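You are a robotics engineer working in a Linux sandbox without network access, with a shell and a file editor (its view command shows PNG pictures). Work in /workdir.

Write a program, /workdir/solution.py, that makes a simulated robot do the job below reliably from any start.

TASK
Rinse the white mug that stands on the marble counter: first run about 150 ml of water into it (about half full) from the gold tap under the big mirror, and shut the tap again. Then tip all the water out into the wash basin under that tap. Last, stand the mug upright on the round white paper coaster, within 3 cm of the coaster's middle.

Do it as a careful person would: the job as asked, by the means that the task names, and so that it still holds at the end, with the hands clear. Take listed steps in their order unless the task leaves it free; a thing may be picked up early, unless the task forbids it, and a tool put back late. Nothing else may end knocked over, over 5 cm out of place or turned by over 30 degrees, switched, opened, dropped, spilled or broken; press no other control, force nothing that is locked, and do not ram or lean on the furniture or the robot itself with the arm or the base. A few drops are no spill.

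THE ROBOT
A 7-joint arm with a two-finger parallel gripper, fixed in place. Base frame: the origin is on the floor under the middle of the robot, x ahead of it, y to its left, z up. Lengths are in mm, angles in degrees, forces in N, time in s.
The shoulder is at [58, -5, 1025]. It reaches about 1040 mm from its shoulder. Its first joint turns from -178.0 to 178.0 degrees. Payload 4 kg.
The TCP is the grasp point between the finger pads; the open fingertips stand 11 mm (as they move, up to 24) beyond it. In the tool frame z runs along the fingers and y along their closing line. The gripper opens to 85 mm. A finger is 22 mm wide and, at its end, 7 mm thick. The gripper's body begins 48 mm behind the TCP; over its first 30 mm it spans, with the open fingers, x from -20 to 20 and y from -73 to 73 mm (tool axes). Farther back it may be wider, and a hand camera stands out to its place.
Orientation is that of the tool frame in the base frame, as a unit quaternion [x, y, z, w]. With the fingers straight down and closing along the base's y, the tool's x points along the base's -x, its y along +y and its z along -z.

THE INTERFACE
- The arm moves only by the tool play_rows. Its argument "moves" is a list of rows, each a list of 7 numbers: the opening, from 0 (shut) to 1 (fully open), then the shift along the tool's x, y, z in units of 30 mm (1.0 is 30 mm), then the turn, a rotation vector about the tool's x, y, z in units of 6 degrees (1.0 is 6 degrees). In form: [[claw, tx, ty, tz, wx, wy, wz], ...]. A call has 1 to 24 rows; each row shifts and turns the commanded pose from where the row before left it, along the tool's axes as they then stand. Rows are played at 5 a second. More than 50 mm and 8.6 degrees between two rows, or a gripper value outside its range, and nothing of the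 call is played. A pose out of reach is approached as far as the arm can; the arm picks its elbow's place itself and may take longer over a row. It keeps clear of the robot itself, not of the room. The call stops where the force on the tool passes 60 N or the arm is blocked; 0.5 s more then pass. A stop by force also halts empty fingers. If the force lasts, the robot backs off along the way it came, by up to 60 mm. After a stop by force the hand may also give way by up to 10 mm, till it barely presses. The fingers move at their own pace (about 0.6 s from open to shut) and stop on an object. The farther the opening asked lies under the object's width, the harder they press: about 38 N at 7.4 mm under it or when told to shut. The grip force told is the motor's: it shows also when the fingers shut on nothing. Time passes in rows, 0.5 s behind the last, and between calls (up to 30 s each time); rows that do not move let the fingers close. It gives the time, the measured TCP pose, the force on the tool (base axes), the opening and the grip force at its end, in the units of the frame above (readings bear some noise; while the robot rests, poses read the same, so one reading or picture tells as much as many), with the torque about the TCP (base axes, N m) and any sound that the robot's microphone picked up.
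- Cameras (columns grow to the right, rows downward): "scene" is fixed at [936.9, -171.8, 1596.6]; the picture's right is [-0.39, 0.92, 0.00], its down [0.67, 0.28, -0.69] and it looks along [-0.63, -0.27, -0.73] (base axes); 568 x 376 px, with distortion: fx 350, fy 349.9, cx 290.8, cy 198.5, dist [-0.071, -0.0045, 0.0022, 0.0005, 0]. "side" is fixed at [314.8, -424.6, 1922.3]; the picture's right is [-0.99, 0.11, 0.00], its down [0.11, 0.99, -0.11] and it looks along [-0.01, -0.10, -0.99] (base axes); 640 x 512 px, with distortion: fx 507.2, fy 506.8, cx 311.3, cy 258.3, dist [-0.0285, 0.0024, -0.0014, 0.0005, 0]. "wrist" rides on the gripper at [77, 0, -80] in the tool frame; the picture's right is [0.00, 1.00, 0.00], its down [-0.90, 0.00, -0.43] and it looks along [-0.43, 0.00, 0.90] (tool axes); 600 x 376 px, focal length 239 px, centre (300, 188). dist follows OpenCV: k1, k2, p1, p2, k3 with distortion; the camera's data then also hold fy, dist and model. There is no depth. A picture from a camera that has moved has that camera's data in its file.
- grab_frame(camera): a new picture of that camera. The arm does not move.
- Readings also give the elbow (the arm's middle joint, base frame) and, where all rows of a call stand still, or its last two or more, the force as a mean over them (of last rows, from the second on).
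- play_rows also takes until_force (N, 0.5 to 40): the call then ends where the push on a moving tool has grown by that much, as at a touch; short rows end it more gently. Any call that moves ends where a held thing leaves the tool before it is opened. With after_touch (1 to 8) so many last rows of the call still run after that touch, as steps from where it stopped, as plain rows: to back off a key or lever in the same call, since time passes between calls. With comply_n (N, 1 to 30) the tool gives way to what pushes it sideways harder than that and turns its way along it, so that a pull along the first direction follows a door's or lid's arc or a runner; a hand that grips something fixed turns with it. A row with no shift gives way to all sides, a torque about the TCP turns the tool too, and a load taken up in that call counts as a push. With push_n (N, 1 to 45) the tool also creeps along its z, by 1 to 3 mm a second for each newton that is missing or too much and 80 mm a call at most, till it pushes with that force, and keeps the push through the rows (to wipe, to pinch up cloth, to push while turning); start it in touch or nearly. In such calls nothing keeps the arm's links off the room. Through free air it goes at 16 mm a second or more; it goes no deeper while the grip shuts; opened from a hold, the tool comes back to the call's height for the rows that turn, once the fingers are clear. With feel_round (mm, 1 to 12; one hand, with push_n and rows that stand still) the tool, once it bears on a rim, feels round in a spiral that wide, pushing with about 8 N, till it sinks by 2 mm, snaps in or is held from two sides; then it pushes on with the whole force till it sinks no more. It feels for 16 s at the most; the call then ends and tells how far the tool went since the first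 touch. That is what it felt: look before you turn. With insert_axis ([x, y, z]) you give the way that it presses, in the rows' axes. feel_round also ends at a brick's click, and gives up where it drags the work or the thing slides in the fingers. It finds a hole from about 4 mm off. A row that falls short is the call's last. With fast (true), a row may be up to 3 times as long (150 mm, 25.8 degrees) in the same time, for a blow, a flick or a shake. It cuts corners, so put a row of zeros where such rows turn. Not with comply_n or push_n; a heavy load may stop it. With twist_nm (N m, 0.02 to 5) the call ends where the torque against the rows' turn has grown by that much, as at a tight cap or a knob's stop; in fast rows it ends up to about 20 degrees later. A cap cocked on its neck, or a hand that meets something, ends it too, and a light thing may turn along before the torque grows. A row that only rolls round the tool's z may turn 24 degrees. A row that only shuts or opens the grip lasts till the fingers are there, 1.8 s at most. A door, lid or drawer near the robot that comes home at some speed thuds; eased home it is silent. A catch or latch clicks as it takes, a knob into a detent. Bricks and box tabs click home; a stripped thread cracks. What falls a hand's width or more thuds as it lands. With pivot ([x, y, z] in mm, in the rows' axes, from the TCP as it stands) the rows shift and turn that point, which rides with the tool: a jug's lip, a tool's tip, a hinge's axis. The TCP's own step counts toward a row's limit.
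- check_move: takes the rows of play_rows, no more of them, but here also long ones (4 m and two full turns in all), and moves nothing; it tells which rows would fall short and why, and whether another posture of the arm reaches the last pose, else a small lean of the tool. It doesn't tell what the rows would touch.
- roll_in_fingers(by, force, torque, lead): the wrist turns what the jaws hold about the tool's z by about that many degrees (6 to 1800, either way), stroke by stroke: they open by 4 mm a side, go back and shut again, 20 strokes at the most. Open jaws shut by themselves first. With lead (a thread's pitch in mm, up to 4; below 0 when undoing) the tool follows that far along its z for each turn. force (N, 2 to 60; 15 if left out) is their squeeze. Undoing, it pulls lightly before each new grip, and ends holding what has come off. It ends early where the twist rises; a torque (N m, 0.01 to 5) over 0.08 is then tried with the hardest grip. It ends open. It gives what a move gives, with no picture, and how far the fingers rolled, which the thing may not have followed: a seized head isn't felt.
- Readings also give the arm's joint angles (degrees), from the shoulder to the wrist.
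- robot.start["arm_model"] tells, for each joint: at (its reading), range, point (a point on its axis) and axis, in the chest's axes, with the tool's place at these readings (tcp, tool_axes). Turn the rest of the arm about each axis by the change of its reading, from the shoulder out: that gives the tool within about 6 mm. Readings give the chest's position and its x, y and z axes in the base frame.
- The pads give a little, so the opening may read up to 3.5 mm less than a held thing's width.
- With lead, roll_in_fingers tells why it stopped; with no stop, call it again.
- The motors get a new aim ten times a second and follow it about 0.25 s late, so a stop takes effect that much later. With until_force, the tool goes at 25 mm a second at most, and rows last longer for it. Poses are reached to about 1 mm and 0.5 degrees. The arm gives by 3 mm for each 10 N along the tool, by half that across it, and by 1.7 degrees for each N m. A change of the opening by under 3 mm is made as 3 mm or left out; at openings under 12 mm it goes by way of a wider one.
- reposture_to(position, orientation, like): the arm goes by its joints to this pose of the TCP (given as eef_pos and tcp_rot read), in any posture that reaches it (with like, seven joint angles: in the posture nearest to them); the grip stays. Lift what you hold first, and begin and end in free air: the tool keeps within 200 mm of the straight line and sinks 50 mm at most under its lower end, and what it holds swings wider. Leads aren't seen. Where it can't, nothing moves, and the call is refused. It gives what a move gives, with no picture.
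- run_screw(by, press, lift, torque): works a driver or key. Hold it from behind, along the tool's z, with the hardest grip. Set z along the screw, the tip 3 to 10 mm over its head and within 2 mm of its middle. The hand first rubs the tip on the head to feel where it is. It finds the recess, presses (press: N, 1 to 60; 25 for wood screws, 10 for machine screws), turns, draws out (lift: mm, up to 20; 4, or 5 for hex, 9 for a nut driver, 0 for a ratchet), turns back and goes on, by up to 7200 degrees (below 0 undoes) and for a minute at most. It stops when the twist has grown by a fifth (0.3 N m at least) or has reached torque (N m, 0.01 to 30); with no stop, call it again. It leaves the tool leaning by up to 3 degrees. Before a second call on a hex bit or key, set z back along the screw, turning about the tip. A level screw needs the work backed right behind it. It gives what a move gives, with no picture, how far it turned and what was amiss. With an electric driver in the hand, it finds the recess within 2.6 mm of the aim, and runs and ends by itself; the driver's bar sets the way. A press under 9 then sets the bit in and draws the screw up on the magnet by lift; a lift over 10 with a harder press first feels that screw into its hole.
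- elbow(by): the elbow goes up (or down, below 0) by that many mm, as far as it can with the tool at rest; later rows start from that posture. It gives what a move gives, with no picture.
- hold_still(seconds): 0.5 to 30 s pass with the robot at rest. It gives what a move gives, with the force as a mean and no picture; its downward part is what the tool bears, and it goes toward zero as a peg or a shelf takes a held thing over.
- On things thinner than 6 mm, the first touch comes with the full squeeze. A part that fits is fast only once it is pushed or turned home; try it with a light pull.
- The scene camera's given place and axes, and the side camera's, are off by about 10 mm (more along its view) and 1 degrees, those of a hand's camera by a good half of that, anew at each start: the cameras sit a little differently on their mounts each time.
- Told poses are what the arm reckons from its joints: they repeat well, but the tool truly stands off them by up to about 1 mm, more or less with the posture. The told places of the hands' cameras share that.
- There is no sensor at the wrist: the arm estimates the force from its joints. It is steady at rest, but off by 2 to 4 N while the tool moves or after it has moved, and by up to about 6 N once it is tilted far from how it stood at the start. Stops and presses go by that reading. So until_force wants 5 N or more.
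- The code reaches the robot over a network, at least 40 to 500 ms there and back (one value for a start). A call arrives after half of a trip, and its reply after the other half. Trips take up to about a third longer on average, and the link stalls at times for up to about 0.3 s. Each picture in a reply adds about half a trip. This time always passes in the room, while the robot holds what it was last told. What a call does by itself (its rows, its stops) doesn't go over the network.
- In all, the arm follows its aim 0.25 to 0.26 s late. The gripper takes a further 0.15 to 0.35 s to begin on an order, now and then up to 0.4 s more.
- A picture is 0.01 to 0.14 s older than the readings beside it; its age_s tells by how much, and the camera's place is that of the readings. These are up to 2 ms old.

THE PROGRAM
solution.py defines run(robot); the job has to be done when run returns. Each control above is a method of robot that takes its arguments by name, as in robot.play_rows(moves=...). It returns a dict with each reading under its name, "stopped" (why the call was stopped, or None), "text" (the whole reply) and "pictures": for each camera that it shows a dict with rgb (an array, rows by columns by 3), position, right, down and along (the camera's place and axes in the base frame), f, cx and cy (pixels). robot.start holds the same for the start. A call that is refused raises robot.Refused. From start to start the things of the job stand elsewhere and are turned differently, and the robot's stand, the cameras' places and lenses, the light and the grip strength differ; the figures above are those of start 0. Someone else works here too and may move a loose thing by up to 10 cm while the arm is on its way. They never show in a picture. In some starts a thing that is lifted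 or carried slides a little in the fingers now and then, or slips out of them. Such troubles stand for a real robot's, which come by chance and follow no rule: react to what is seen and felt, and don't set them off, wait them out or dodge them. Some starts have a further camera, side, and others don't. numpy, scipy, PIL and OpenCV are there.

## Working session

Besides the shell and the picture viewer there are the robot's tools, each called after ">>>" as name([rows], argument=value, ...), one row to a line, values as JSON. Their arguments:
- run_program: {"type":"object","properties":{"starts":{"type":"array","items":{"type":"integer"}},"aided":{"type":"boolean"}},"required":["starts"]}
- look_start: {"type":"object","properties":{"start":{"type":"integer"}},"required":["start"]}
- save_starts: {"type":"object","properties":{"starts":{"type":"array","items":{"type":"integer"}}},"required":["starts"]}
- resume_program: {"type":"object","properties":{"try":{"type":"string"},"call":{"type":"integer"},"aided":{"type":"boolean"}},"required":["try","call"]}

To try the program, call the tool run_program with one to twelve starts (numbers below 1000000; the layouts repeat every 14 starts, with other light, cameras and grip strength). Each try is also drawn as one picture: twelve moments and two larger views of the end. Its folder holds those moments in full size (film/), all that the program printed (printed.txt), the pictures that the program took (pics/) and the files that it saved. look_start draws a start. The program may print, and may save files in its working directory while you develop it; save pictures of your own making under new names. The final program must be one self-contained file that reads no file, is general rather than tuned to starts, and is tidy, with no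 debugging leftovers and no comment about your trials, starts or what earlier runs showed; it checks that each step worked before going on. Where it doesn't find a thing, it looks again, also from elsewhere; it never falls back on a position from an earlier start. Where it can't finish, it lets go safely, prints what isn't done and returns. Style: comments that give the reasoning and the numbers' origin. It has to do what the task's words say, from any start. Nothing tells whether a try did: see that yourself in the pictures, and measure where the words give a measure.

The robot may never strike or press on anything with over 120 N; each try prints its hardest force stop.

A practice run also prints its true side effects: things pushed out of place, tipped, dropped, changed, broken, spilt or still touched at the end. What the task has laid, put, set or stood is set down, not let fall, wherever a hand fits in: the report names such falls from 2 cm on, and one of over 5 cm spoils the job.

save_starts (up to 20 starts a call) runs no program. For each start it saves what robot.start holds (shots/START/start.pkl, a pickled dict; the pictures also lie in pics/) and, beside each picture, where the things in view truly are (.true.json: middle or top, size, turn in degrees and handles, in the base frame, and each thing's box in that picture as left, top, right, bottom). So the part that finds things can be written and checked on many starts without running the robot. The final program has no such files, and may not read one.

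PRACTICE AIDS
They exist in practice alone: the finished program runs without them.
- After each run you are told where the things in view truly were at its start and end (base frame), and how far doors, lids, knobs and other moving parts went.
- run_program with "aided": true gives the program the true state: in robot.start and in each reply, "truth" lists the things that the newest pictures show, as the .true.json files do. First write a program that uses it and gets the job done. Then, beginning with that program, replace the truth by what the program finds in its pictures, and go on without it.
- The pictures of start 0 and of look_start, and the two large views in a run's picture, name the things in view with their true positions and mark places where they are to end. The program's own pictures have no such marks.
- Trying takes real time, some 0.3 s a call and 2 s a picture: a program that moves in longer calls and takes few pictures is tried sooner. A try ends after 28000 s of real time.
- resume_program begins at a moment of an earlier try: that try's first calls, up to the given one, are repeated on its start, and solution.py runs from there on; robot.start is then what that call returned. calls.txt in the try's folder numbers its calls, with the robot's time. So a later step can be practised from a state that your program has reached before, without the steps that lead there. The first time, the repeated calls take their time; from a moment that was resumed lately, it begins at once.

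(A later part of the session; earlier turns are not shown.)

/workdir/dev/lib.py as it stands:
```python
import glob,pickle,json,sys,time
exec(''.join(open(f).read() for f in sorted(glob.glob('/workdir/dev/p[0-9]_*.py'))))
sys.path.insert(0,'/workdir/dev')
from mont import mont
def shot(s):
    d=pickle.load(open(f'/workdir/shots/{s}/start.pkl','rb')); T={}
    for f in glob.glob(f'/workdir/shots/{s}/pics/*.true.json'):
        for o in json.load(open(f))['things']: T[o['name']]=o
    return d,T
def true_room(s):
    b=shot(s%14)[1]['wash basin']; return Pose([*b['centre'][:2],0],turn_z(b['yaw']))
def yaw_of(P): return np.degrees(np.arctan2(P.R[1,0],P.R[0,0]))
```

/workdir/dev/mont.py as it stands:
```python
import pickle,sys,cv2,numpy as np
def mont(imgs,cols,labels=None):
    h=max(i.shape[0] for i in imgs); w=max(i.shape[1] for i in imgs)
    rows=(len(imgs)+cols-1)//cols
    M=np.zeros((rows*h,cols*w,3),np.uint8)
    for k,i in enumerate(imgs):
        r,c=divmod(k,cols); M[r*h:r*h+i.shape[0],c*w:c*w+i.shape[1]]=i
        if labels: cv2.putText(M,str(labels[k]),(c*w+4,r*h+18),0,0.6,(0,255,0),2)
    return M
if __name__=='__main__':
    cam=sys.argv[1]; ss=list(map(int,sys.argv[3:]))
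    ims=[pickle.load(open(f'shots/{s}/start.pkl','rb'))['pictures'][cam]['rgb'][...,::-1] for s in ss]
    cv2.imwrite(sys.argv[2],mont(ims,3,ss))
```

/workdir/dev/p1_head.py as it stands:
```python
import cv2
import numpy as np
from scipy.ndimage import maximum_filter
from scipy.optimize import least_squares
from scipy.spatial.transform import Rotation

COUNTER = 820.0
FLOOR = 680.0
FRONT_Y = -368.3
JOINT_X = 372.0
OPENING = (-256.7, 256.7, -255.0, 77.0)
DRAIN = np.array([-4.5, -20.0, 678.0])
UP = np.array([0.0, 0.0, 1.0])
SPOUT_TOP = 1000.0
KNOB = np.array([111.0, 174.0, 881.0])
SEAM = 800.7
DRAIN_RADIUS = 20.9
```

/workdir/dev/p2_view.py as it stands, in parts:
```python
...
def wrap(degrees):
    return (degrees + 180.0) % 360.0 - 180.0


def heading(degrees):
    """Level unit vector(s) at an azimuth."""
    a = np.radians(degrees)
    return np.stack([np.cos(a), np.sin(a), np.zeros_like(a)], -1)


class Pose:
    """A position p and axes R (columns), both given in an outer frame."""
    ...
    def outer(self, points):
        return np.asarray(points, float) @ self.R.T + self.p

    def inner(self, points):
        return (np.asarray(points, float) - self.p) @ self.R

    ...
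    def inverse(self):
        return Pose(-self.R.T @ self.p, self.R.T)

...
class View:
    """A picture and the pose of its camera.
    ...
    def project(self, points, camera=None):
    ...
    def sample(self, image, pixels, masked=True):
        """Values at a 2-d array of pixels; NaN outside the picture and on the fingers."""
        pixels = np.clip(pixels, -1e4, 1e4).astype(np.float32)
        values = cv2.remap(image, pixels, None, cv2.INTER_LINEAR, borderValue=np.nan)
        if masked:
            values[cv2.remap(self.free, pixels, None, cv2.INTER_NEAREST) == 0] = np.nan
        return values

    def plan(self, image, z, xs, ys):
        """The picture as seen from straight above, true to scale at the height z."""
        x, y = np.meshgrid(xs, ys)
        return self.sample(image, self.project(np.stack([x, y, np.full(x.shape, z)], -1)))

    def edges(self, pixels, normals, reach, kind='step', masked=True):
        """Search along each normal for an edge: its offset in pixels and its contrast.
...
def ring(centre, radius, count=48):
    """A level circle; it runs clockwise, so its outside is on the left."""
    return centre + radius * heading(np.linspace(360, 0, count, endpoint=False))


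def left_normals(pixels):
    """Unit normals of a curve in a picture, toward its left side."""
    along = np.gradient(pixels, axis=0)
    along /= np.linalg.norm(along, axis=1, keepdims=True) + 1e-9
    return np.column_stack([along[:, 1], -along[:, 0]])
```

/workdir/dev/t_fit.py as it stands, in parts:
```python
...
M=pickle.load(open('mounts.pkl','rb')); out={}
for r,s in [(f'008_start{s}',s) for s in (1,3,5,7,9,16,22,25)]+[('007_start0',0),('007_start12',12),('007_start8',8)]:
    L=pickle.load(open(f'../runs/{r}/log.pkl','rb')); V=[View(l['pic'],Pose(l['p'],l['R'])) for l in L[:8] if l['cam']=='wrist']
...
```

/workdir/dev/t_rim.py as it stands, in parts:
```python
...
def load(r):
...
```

View /workdir/view/a.png

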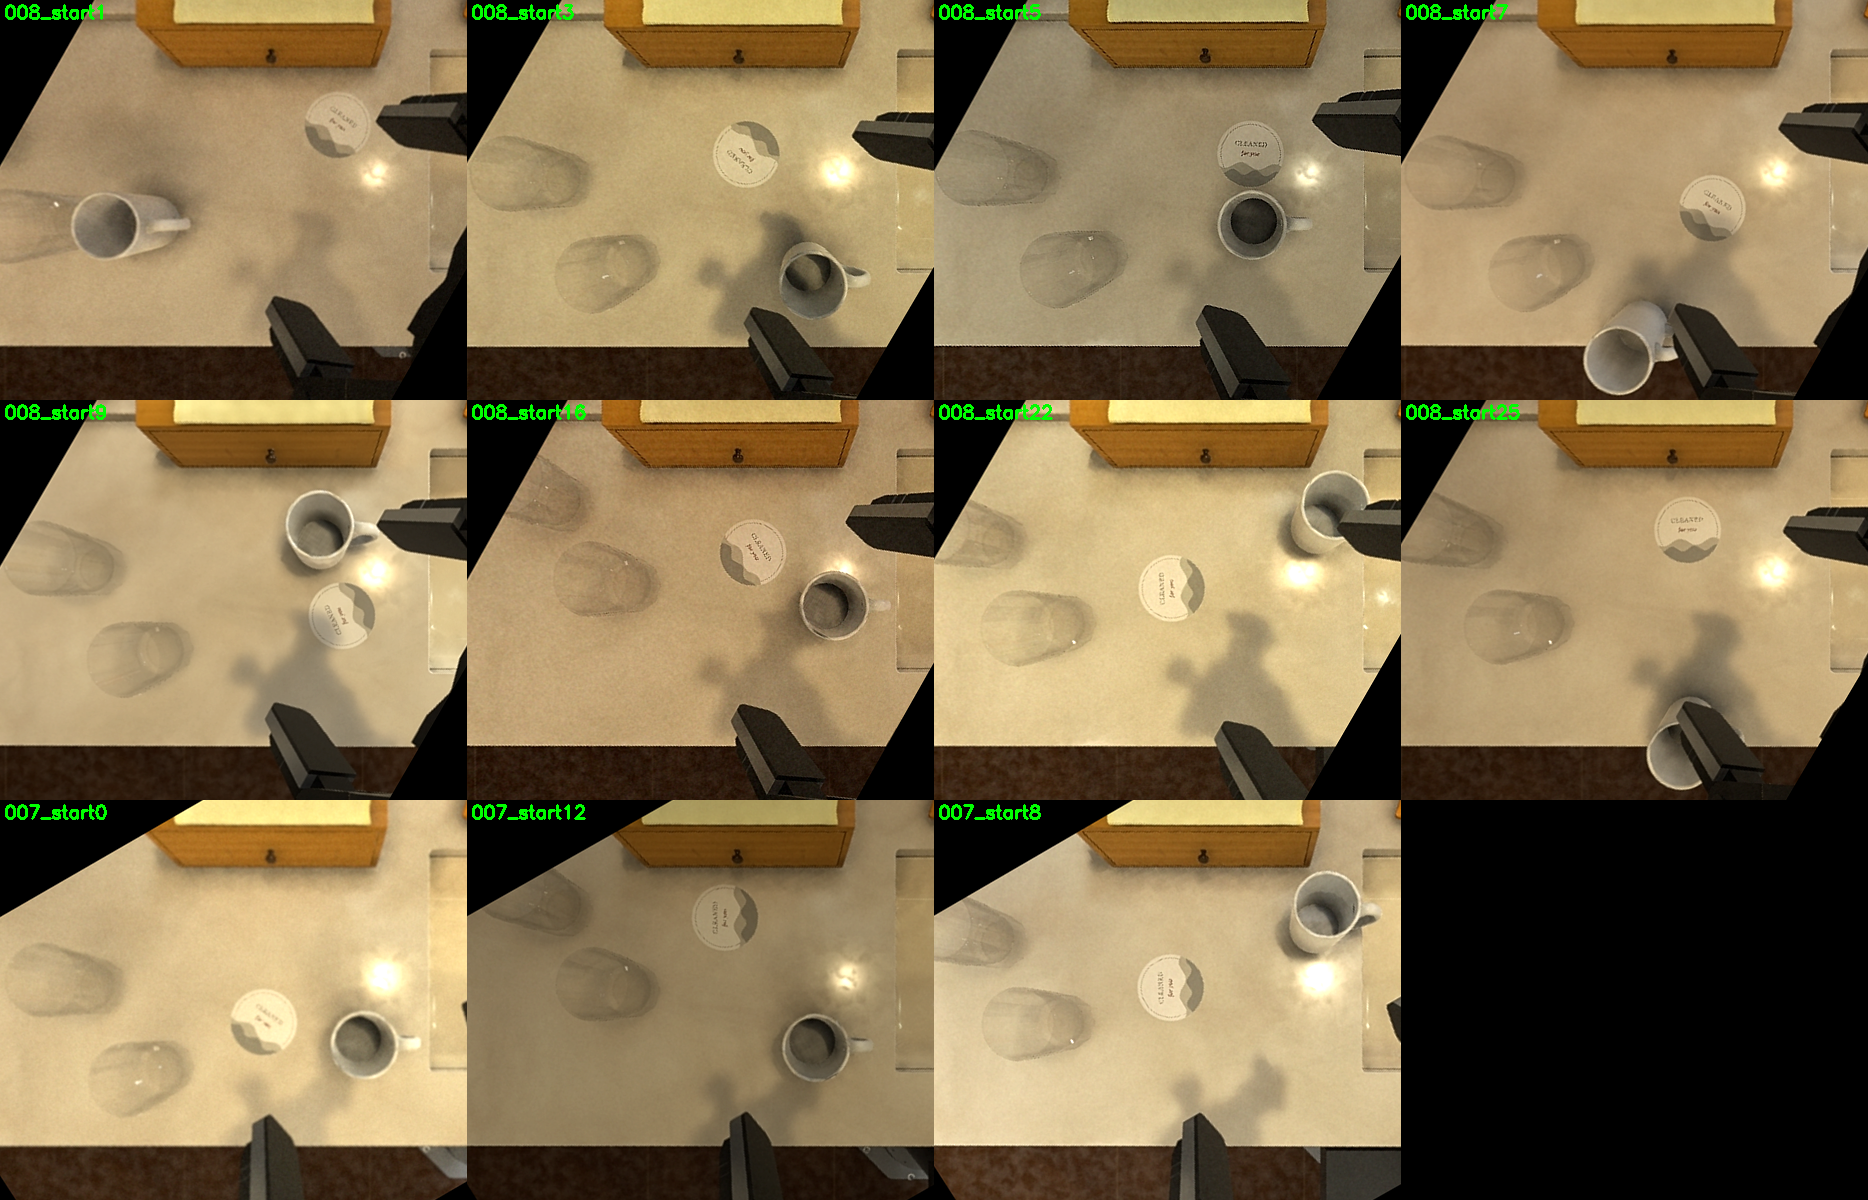

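```bash
cd /workdir/dev && cat > t_x.py <<'E'
from t_rim import *
ims=[];labs=[]
for r in ('008_start1','008_start5','008_start7','008_start22','007_start0','007_start12'):
    room,V=load(r)
    v=V['v3' if r[2]=='8' else 's2']; X,Y=np.meshgrid(np.arange(-750,-270,1.6),np.arange(60,-400,-1.6))
    px=v.project(room.outer(np.stack([X,Y,X*0+820],-1)))
    for im,k in ((v.warmth,700),(v.light,250)):
        p=v.sample(im,px); print(r,np.nanmedian(p).round(2),end=' '); p=np.nan_to_num(p-np.nanmedian(p)); ims.append(cv2.cvtColor(np.clip(160+p*k,0,255).astype(np.uint8),cv2.COLOR_GRAY2BGR)); labs.append(r)
cv2.imwrite('../view/a.png',mont(ims,6,labs))
E
python3 t_x.py
```

```text
008_start1 0.43 008_start1 4.76 008_start5 0.34 008_start5 4.69 008_start7 0.43 008_start7 4.78 008_start22 0.43 008_start22 5.0 007_start0 0.42 007_start0 5.01 007_start12 0.43 007_start12 4.6 
```

View /workdir/view/a.png

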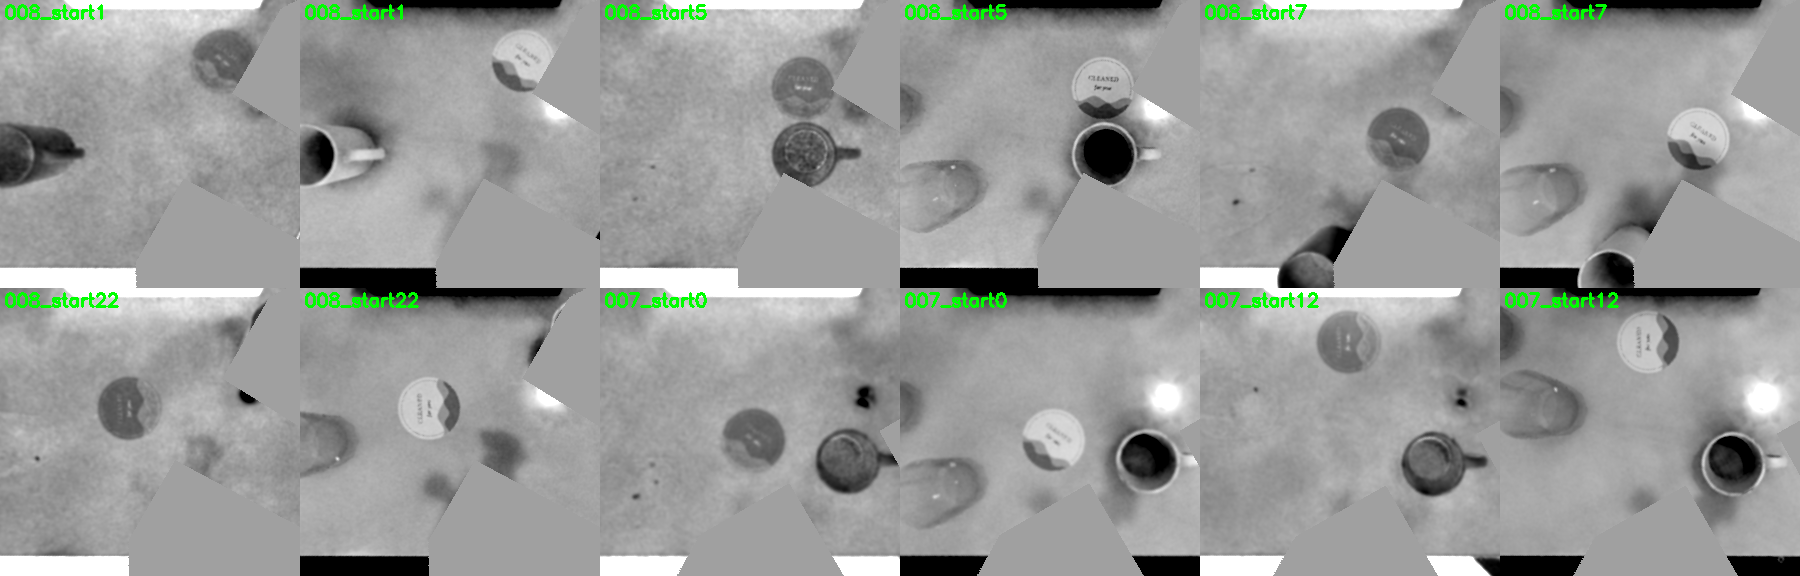

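```bash
cd /workdir/dev && cat > t_rim.py <<'E'
from lib import *
Fi=pickle.load(open('/workdir/dev/fits.pkl','rb'))
def load(r):
    """views in the room frame"""
    L=pickle.load(open(f'/workdir/runs/{r}/log.pkl','rb')); f=Fi[r]; out={}; room=Pose(f[0],f[1]); I=room.inverse()
    for l in L:
        if l['cam']!='wrist': continue
        v=View(l['pic'],I@Pose(l['p'],l['R'])); v.camera=I@v.camera@Pose(f[2],f[3]); v.rgb=l['pic']['rgb']; v.truth={o['name']:o for o in (l['truth'] or [])}
        v.mug=v.coaster=None; v.t=l['t']
        if 'mug' in v.truth:
            m=v.truth['mug']; a=m['yaw']-yaw_of(room); v.mug=room.inner(m['centre'])-19*heading(a)+[0,0,47.5]; v.handle=wrap(a); v.tilt=m['tilt']
        if 'paper coaster' in v.truth: v.coaster=room.inner(v.truth['paper coaster']['centre'])
        k=l['tag']
        while k in out: k+="'"
        out[k]=v
    return room,out
E
cat > t_x.py <<'E'
from t_rim import *
import matplotlib; matplotlib.use('Agg'); import matplotlib.pyplot as plt
fig,ax=plt.subplots(4,3,figsize=(18,13))
for j,r in enumerate(('007_start0','007_start8','007_start12')):
    room,V=load(r)
    for i,t in enumerate(('at','above')):
        v=V[t]; rs=np.arange(28,46,.25); A=np.arange(0,360,45)
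        px=v.project(v.mug+rs[None,:,None]*heading(A)[:,None]); L=v.sample(v.light,px,False); W=v.sample(v.warmth,px,False)
        ax[2*i,j].plot(rs,L.T); ax[2*i+1,j].plot(rs,W.T); ax[2*i,j].legend(A); ax[2*i,j].grid(); ax[2*i+1,j].grid()
plt.tight_layout(); plt.savefig('../view/a.png',dpi=90)
E
python3 t_x.py
```

```text
Traceback (most recent call last):
  File "/workdir/dev/t_x.py", line 2, in <module>
    import matplotlib; matplotlib.use('Agg'); import matplotlib.pyplot as plt
    ^^^^^^^^^^^^^^^^^
ModuleNotFoundError: No module named 'matplotlib'
```

View /workdir/view/a.png

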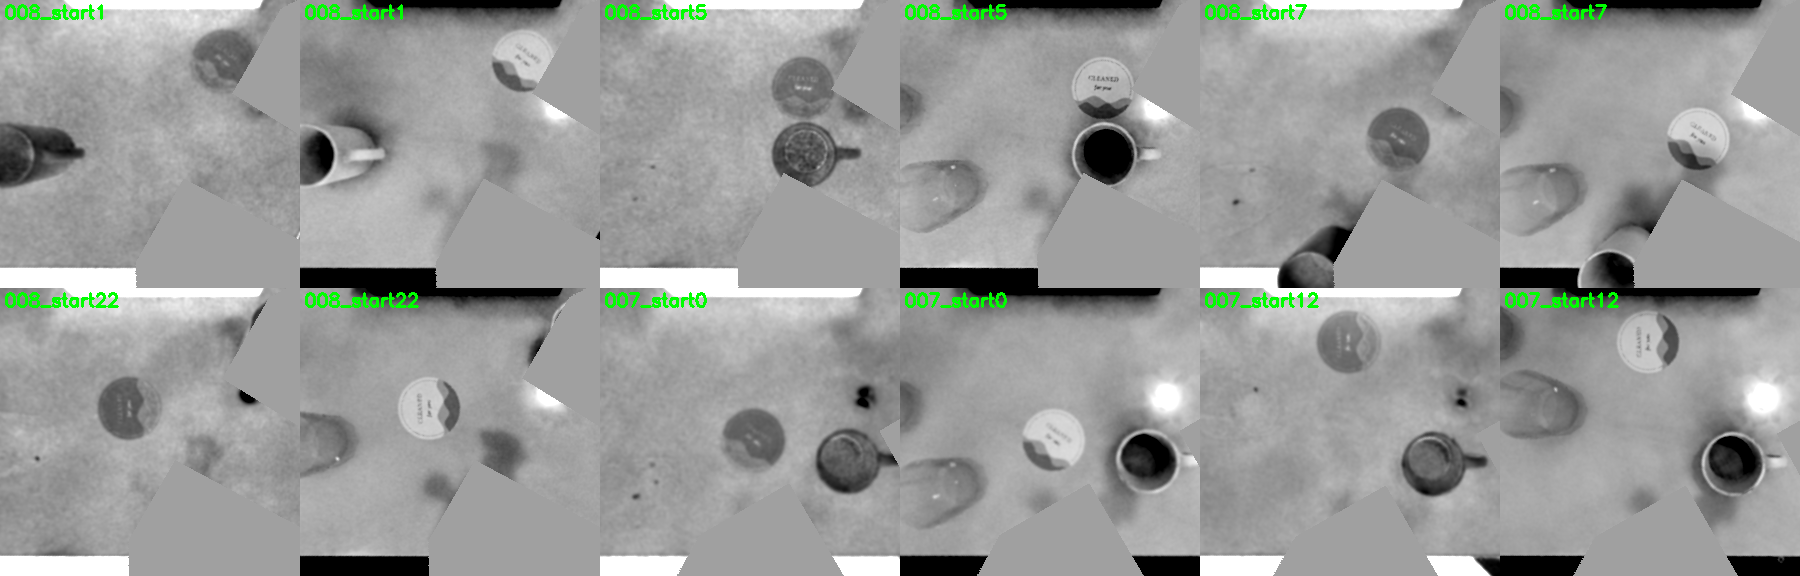

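```bash
cd /workdir/dev && cat > t_x.py <<'E'
from t_rim import *
ims=[]
for j,r in enumerate(('007_start0','007_start8','007_start12')):
    room,V=load(r)
    for i,t in enumerate(('at','above','parked')):
        if t not in V: continue
        v=V[t]; rs=np.arange(26,48,.1); A=np.arange(0,360,1.2)
        px=v.project(v.mug+rs[:,None,None]*heading(A)[None]); L=v.sample(v.light,px,False); W=v.sample(v.warmth,px,False)
        im=np.hstack([np.nan_to_num(L-np.nanmedian(L))*200,np.nan_to_num(W-np.nanmedian(W))*600]); im=cv2.cvtColor(np.clip(im+128,0,255).astype(np.uint8),cv2.COLOR_GRAY2BGR)
        for k in (30,35,39,45): im[int((k-26)*10),::6]=(0,0,255)
        ims.append(im)
        d=np.nanmean(np.gradient(np.exp(L),axis=0),1); print(r,t,'inner edge',rs[np.argmax(d)].round(1),'warm edge',rs[np.argmax(np.nanmedian(np.gradient(W,axis=0),1))].round(1),'peak',rs[np.argmax(np.nanmedian(L,1)[:140])].round(1), v.mug.round(1))
cv2.imwrite('../view/a.png',mont(ims,3))
E
python3 t_x.py
```

```text
007_start0 at inner edge 37.3 warm edge 40.6 peak 38.9 [-363.9 -207.   914.5]
007_start0 above inner edge 36.1 warm edge 40.6 peak 38.4 [-363.9 -207.   914.5]
007_start0 parked inner edge 36.6 warm edge 39.9 peak 38.5 [ -52.9 -110.3  774.5]
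007_start8 at inner edge 34.6 warm edge 37.8 peak 39.7 [-329.7  -43.   914.5]
007_start8 above inner edge 36.7 warm edge 39.8 peak 38.4 [-329.7  -43.   914.5]
007_start8 parked inner edge 37.1 warm edge 39.7 peak 37.8 [ -50.9 -107.7  774.5]
007_start12 at inner edge 37.4 warm edge 39.4 peak 38.8 [-461.5 -179.6  915.5]
007_start12 above inner edge 36.2 warm edge 40.4 peak 38.3 [-382.5 -210.7  914.5]
007_start12 parked inner edge 34.7 warm edge 41.6 peak 39.5 [ -57.2 -106.4  774.5]
```

View /workdir/view/a.png

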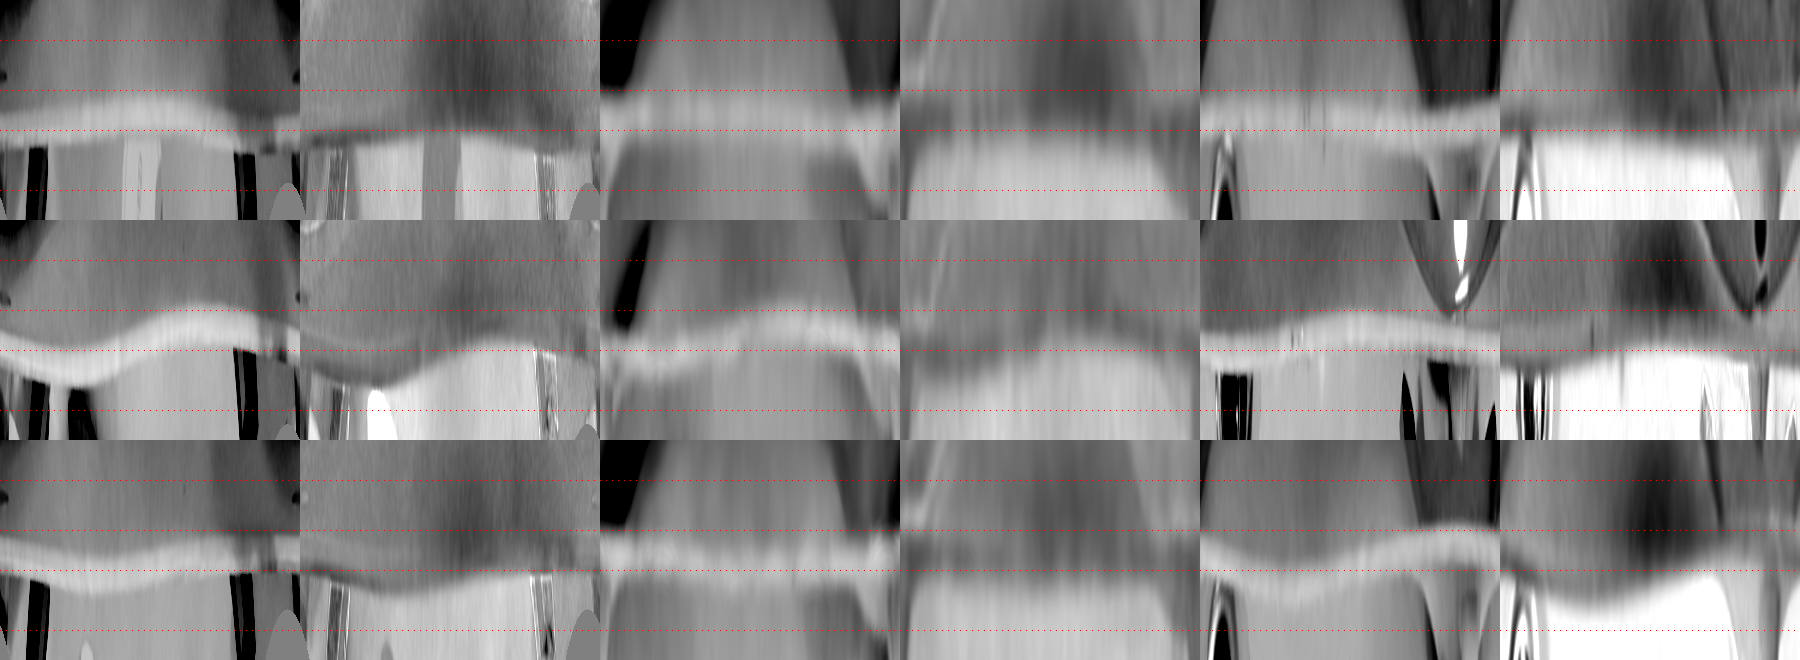

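```bash
cd /workdir/dev && cat >> p1_head.py <<'E'
MUG_HEIGHT = 95.0
MOUTH = 36.5
COASTER = 49.0
E
cat > p5_things.py <<'E'


# ---------------------------------------------------------------- mug, coaster and water

def ring_votes(plan, step, inner, outer, full, signed=True):
    """For each cell as a centre: the share of a circle where the plan's value at
    the outer radius exceeds the one at the inner radius by `full`."""
    votes = np.zeros_like(plan)
    for way in heading(np.arange(0, 360, 12))[:, :2]:
        a, b = (cv2.warpAffine(plan, np.column_stack([np.eye(2), way * r / step]), plan.shape[::-1],
                               flags=cv2.INTER_LINEAR | cv2.WARP_INVERSE_MAP, borderValue=np.nan)
                for r in (inner, outer))
        votes += np.nan_to_num(np.clip((b - a if signed else np.abs(b - a)) / full, -0.5, 1))
    return votes / 30


def peaks(score, xs, ys, z, count=4):
    """The places of a score's highest local maxima, best first."""
    j, i = np.nonzero(score == maximum_filter(score, 15))
    order = np.argsort(-score[j, i])[:count]
    return [(np.array([xs[i[k]], ys[j[k]], z]), score[j[k], i[k]]) for k in order]


def disc_values(view, image, centre, radii):
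    return view.sample(image, view.project(np.array([ring(centre, r) for r in radii])))


def median(values):
    values = values[np.isfinite(values)]
    return np.median(values) if values.size > 8 else np.nan


def fit_circle(view, frame, radius, kind, axes, reaches, masked=True):
    """Shift a circle, given by its frame, along `axes` until it lies on an edge.
    Returns its centre and the share of it that matches."""
    points, axes = frame.outer(ring(np.zeros(3), radius, 72)), np.array(axes, float)
    x = np.zeros(len(axes))
    for reach in reaches:
        pixels = view.project(points + x @ axes)
        across = left_normals(pixels)
        offset, contrast = view.edges(pixels, across, reach, kind, masked)
        found, seen = pixels + offset[:, None] * across, contrast > (0.015 if kind == 'warmth' else 0.03)

        def misfit(x):
            return ((view.project(points + x @ axes) - found) * across).sum(1) * seen

        fit = least_squares(misfit, x, loss='cauchy', f_scale=max(0.6, reach / 4))
        x = fit.x
    return frame.p + x @ axes, np.mean(seen & (np.abs(fit.fun) < 1.2))


LEVEL = np.eye(3)[:2]


def find_mug(view, area, ground):
    """The middle of the rim of the mug, standing on the given ground, or None.

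    The rim is a light ring round a darker inside, and that inside is greyer
    than what lies around. Glasses have the marble's colour; the coaster is
    grey too, but no darker than the marble.
    """
    xs, ys = np.arange(area[0] - 40, area[1] + 40, 2.0), np.arange(area[2] - 40, area[3] + 40, 2.0)
    z = ground + MUG_HEIGHT
    score = ring_votes(view.plan(view.light, z, xs, ys), 2.0, MOUTH - 4, MOUTH + 2, 0.1)
    for centre, votes in peaks(score, xs, ys, z):
        greyer, darker = (median(disc_values(view, image, centre, (50, 56, 62)))
                          - median(disc_values(view, image, centre, (16, 24, 32)))
                          for image in (view.warmth, view.light))
        if votes > 0.5 and greyer > 0.04 and darker > 0.08:
            centre, share = fit_circle(view, Pose(centre, np.eye(3)), MOUTH, 'step', LEVEL, (4, 2.5))
            if share > 0.5:
                return centre
    return None


def find_handle(view, rim):
    """The azimuth of the mug's handle: a grey bar, 12 mm under the rim, with
    warmer ground on both sides of it. None if none stands out."""
    azimuths = np.arange(0, 360, 3.0)
    out, aside = heading(azimuths)[:, None], heading(azimuths + 90)[:, None]
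    bar = rim - 13 * UP + np.arange(50, 70, 3.0)[:, None] * out
    left, middle, right = (view.sample(view.warmth, view.project(bar + d * aside)) for d in (14, 0, -14))
    score = np.nan_to_num(np.fmin(left, right) - middle).mean(1)
    score = sum(np.roll(score, k) for k in (-1, 0, 1)) / 3
    return azimuths[np.argmax(score)] if score.max() > 0.025 else None


def find_coaster(view, area):
    """The middle of the coaster, or None: a sharp-edged disc on the counter,
    greyer than the marble and, but for its print, no darker."""
    xs, ys = np.arange(area[0] - 55, area[1] + 55, 2.0), np.arange(area[2] - 55, area[3] + 55, 2.0)
    warmth, light = (view.plan(image, COUNTER, xs, ys) for image in (view.warmth, view.light))
    score = (ring_votes(warmth, 2.0, COASTER - 4, COASTER + 5, 0.04)
             + ring_votes(light, 2.0, COASTER - 1.5, COASTER + 3.5, 0.08, signed=False)) / 2
    for centre, votes in peaks(score, xs, ys, COUNTER):
        darker = (median(disc_values(view, view.light, centre, (58, 64)))
                  - median(disc_values(view, view.light, centre, (14, 22, 30, 38))))
        if votes > 0.5 and darker < 0.06:
            return centre
    return None
E
cat > t_find.py <<'E'
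from t_rim import *
A=(-800,-270,-370,40)
for r in Fi:
    room,V=load(r)
    for k,v in V.items():
        if k.startswith(('pour','v5','v6','knob')) or k in('gripped','lifted','carry','empty','tilt','in','out','level','down','prepour',"gripped'","lifted'",'down2'): continue
        basin=k in("above'","pre'","at'",'parked','released')
        t=time.time(); m=find_mug(v,(-200,200,-220,30) if basin else A,FLOOR if basin else COUNTER); c=find_coaster(v,A); h=None if m is None else find_handle(v,m)
        def vis(p,r):
            return None if p is None else round(float(np.isfinite(v.sample(v.light,v.project(ring(p,r))[None])).mean()),1)
        e=lambda a,b:'-' if a is None else ('FALSE%s'%a.round() if b is None else (a-b)[:2].round(1))
        if v.mug is None and v.coaster is None and m is None and c is None: continue
        print(r[4:],k,'| mug vis',vis(v.mug,37),e(m,v.mug),'h',None if h is None else round(wrap(h-v.handle)),'| coaster vis',vis(v.coaster,50),e(c,v.coaster))
print(time.time()-t)
E
python3 t_find.py
```

```text
start1 v1 | mug vis 0.0 - h None | coaster vis None FALSE[-395.  -37.  820.]
start1 v2 | mug vis 0.0 - h None | coaster vis 1.0 [-3.1  1.1]
start1 v3 | mug vis 1.0 [ 0.3 -0.1] h 150 | coaster vis 0.8 [-1.1  3.1]
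start1 v2b | mug vis 0.0 - h None | coaster vis 1.0 [-1.1  3.1]
start1 v4 | mug vis 0.0 - h None | coaster vis None -
start1 v7 | mug vis 0.0 - h None | coaster vis None FALSE[-397.  -35.  820.]
start3 v1 | mug vis 0.8 [-1.7  1.1] h -135 | coaster vis None FALSE[-485.  -81.  820.]
start3 v2 | mug vis 1.0 [-1.2  1. ] h None | coaster vis None FALSE[-403. -257.  820.]
start3 v3 | mug vis 0.4 - h None | coaster vis 1.0 [-2.7 -0.8]
start3 v2b | mug vis 1.0 [-1.  1.] h None | coaster vis None FALSE[-485.  -81.  820.]
start3 v4 | mug vis 0.0 - h None | coaster vis None -
start3 v7 | mug vis 0.0 - h None | coaster vis None FALSE[-485.  -81.  820.]
start5 v1 | mug vis 0.4 - h None | coaster vis None FALSE[-429.  -79.  820.]
start5 v2 | mug vis 0.8 [ 0.2 -0.3] h 3 | coaster vis 1.0 [-0.7  2.1]
start5 v3 | mug vis 0.9 [ 1.7 -0.2] h 3 | coaster vis 1.0 [-0.7  2.1]
start5 v2b | mug vis 1.0 [ 0.5 -0.2] h None | coaster vis 1.0 [-0.7  2.1]
start5 v4 | mug vis 0.0 - h None | coaster vis None -
start5 v7 | mug vis 0.0 - h None | coaster vis None FALSE[-429.  -79.  820.]
start7 v1 | mug vis 0.0 - h None | coaster vis None FALSE[-435. -159.  820.]
start7 v2 | mug vis 0.4 - h None | coaster vis 1.0 [1.3 1. ]
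start7 v3 | mug vis 0.8 - h None | coaster vis 1.0 [1.3 1. ]
start7 v2b | mug vis 0.0 - h None | coaster vis 1.0 [-0.7  5. ]
start7 v4 | mug vis 0.0 - h None | coaster vis None -
start7 v7 | mug vis 0.0 - h None | coaster vis None FALSE[-437. -163.  820.]
start9 v1 | mug vis 0.7 [1.  1.4] h 9 | coaster vis None FALSE[-389. -171.  820.]
start9 v2 | mug vis 0.3 - h None | coaster vis 1.0 [-2.6 -0.2]
start9 v3 | mug vis 1.0 [2.2 1. ] h 3 | coaster vis 1.0 [-0.6 -0.2]
start9 v2b | mug vis 0.8 [1.1 1. ] h 9 | coaster vis 1.0 [-2.6 -0.2]
start9 v4 | mug vis 0.0 - h None | coaster vis None -
start9 v7 | mug vis 1.0 [ 2.5 -0.4] h 15 | coaster vis None FALSE[-389. -173.  820.]
start16 v1 | mug vis 1.0 [-0.1  0.5] h 3 | coaster vis None FALSE[-473.  -79.  820.]
start16 v2 | mug vis 1.0 [ 0.4 -0.4] h 3 | coaster vis None FALSE[-387. -167.  820.]
start16 v3 | mug vis 0.9 - h None | coaster vis 1.0 [0.2 1.5]
start16 v2b | mug vis 1.0 [ 0.  -0.2] h 3 | coaster vis None FALSE[-471.  -77.  820.]
start16 v4 | mug vis 0.0 - h None | coaster vis None -
start16 v7 | mug vis 0.5 - h None | coaster vis None FALSE[-475.  -79.  820.]
start22 v1 | mug vis 1.0 [-0.5  1.5] h 6 | coaster vis None FALSE[-351.  -41.  820.]
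start22 v2 | mug vis 1.0 [-0.2  0.8] h 126 | coaster vis None FALSE[-345.  -41.  820.]
start22 v3 | mug vis 0.1 - h None | coaster vis 1.0 [-2.2  1.3]
start22 v2b | mug vis 1.0 [-0.2  0.7] h None | coaster vis None FALSE[-543. -131.  820.]
start22 v4 | mug vis 0.0 - h None | coaster vis None -
start22 v7 | mug vis 1.0 [-1.3  0.2] h 6 | coaster vis None FALSE[-543. -131.  820.]
start25 v1 | mug vis 0.0 - h None | coaster vis None FALSE[-471.  -43.  820.]
start25 v2 | mug vis 1.0 [-0.3  0. ] h -153 | coaster vis None FALSE[-475. -345.  820.]
start25 v3 | mug vis 0.0 - h None | coaster vis 1.0 [-1.3  1.8]
start25 v2b | mug vis 0.4 - h None | coaster vis None FALSE[-471.  -43.  820.]
start25 v4 | mug vis 0.0 - h None | coaster vis None -
start25 v7 | mug vis 0.0 - h None | coaster vis None FALSE[-473.  -43.  820.]
start0 s1 | mug vis 1.0 [-0.2 -0.2] h None | coaster vis None FALSE[-373. -209.  820.]
start0 s2 | mug vis 1.0 [ 0.2 -0.5] h 0 | coaster vis 1.0 [-1.1 -0.2]
start0 above | mug vis 1.0 [ 0.3 -0.7] h 0 | coaster vis 1.0 [-1.1 -0.2]
start0 pre | mug vis 1.0 [ 0.9 -0.4] h 0 | coaster vis 1.0 [-1.1 -2.2]
start0 at | mug vis 0.6 [ 1.  -0.1] h 75 | coaster vis 1.0 [-1.1 -2.2]
start0 released | mug vis 0.6 [ 0.6 -1.1] h 77 | coaster vis None -
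start0 parked | mug vis 1.0 [ 0.  -0.8] h 2 | coaster vis None -
start0 above' | mug vis 1.0 [-0.6 -0.4] h 2 | coaster vis None FALSE[-509. -183.  820.]
start0 pre' | mug vis 1.0 [ 0. -1.] h 2 | coaster vis None -
start0 at' | mug vis 0.6 [ 0.6 -0.7] h 80 | coaster vis None -
start0 seecoaster | mug vis 0.6 - h None | coaster vis 1.0 -
start0 end | mug vis 1.0 [ 0.4 -0.7] h 1 | coaster vis 0.9 [4.9 1.8]
start0 end2 | mug vis 1.0 [ 0.2 -1.2] h 1 | coaster vis 1.0 [-1.1 -0.2]
start12 s1 | mug vis 1.0 [-1.3  0.4] h None | coaster vis None FALSE[-513.  -25.  820.]
start12 s2 | mug vis 1.0 [-0.2 -0. ] h 3 | coaster vis 1.0 [-1.7  1.6]
start12 above | mug vis 1.0 [-0.7 -0.3] h 0 | coaster vis 1.0 [-1.7  1.6]
start12 pre | mug vis 1.0 [11.5 -3.6] h None | coaster vis 1.0 [-3.7  1.6]
start12 at | mug vis 0.6 [-0.9  1.2] h None | coaster vis 1.0 [-1.7  3.6]
start12 released | mug vis 0.7 [-0.4  1.6] h 70 | coaster vis None -
start12 parked | mug vis 1.0 [-0.8  1.7] h -2 | coaster vis None -
start12 above' | mug vis 1.0 [-0.6  0.6] h 1 | coaster vis None FALSE[-517.  -25.  820.]
start12 pre' | mug vis 1.0 [-0.7  1.3] h 1 | coaster vis None -
start12 at' | mug vis 0.6 [-0.4  1.6] h 76 | coaster vis None -
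start12 seecoaster | mug vis 0.7 - h None | coaster vis 1.0 -
start12 end | mug vis 1.0 [-1.3  1.3] h 29 | coaster vis 0.9 [-1.7  1.6]
start12 end2 | mug vis 1.0 [-0.5  0.2] h 53 | coaster vis 1.0 [-49.7  55.6]
start8 s1 | mug vis 1.0 [0.2 1.6] h 3 | coaster vis None FALSE[-299.   25.  820.]
start8 s2 | mug vis 1.0 [0.3 1.3] h -3 | coaster vis 1.0 [-3.3  2.8]
start8 above | mug vis 1.0 [1.1 1.3] h 0 | coaster vis 1.0 [-1.3  0.8]
start8 pre | mug vis 1.0 [0.4 1.8] h 0 | coaster vis 1.0 [-3.3  0.8]
start8 at | mug vis 0.6 - h None | coaster vis 1.0 [-3.3  2.8]
start8 released | mug vis 0.6 - h None | coaster vis None -
start8 parked | mug vis 0.8 [1.3 0.3] h -1 | coaster vis None -
start8 above' | mug vis 1.0 [1.6 0.2] h 2 | coaster vis None FALSE[-543. -129.  820.]
start8 pre' | mug vis 1.0 [1.3 0.3] h 113 | coaster vis None -
start8 at' | mug vis 1.0 [1.1 0.4] h 113 | coaster vis None -
start8 seecoaster | mug vis 0.0 - h None | coaster vis 1.0 [-3.3  2.8]
start8 end | mug vis 0.0 - h None | coaster vis 0.9 [-3.3  0.8]
start8 end2 | mug vis 0.0 - h None | coaster vis 1.0 [-1.3  2.8]
0.18252277374267578
```

```bash
cd /workdir/dev && cat > t_x.py <<'E'
from t_rim import *
ims=[];labs=[]
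for r,k in (('008_start7','v3'),('008_start16','v3'),('007_start8','at'),('007_start12','end2'),('007_start8',"pre'"),('007_start12','end'),('008_start1','v3'),('008_start3','v2'),('007_start0','end'),('008_start25','v2')):
    room,V=load(r); v=V[k]; c=v.mug
    xs=np.arange(c[0]-30,c[0]+30,2.); ys=np.arange(c[1]-30,c[1]+30,2.)
    xs,ys=np.arange(c[0]-80,c[0]+80,2.),np.arange(c[1]-80,c[1]+80,2.)
    sc=ring_votes(v.plan(v.light,c[2],xs,ys),2.,MOUTH-4,MOUTH+2,.1); p,s=peaks(sc,xs,ys,c[2])[0]
    g=[median(disc_values(v,im,p,(50,56,62)))-median(disc_values(v,im,p,(16,24,32))) for im in (v.warmth,v.light)]
    print(r,k,(p-c).round(),round(s,2),np.round(g,3),fit_circle(v,Pose(p,np.eye(3)),MOUTH,'step',LEVEL,(4,2.5))[1])
    X,Y=np.meshgrid(np.arange(-90,90,.6),np.arange(90,-90,-.6)); px=v.project(c+np.stack([X,Y,X*0-13],-1))
    ims.append(np.clip(cv2.remap(v.rgb[...,::-1],px.astype(np.float32),None,cv2.INTER_CUBIC)*1.4,0,255).astype(np.uint8)); p=v.sample(v.warmth,px); p=np.nan_to_num(p-np.nanmedian(p)); ims.append(cv2.cvtColor(np.clip(160+p*600,0,255).astype(np.uint8),cv2.COLOR_GRAY2BGR)); labs+=[r[4:]+k,'']
cv2.imwrite('../view/a.png',mont(ims,6,labs))
E
python3 t_x.py
```

```text
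008_start7 v3 [2. 0. 0.] 0.77 [ 0.449 -0.801] 0.75
008_start16 v3 [-12.  -4.   0.] 0.84 [0.086 0.416] 0.3472222222222222
007_start8 at [0. 4. 0.] 0.63 [0.136 0.382] 0.5833333333333334
007_start12 end2 [0. 0. 0.] 1.0 [0.113 0.228] 0.9861111111111112
007_start8 pre' [4. 0. 0.] 1.0 [0.258 0.407] 0.9722222222222222
007_start12 end [0. 0. 0.] 1.0 [0.133 0.232] 0.9444444444444444
008_start1 v3 [ 0. -2.  0.] 1.0 [0.152 0.261] 1.0
008_start3 v2 [0. 0. 0.] 1.0 [0.178 0.348] 1.0
007_start0 end [ 2. -2.  0.] 1.0 [0.105 0.293] 0.7916666666666666
008_start25 v2 [0. 0. 0.] 1.0 [0.182 0.075] 1.0
```

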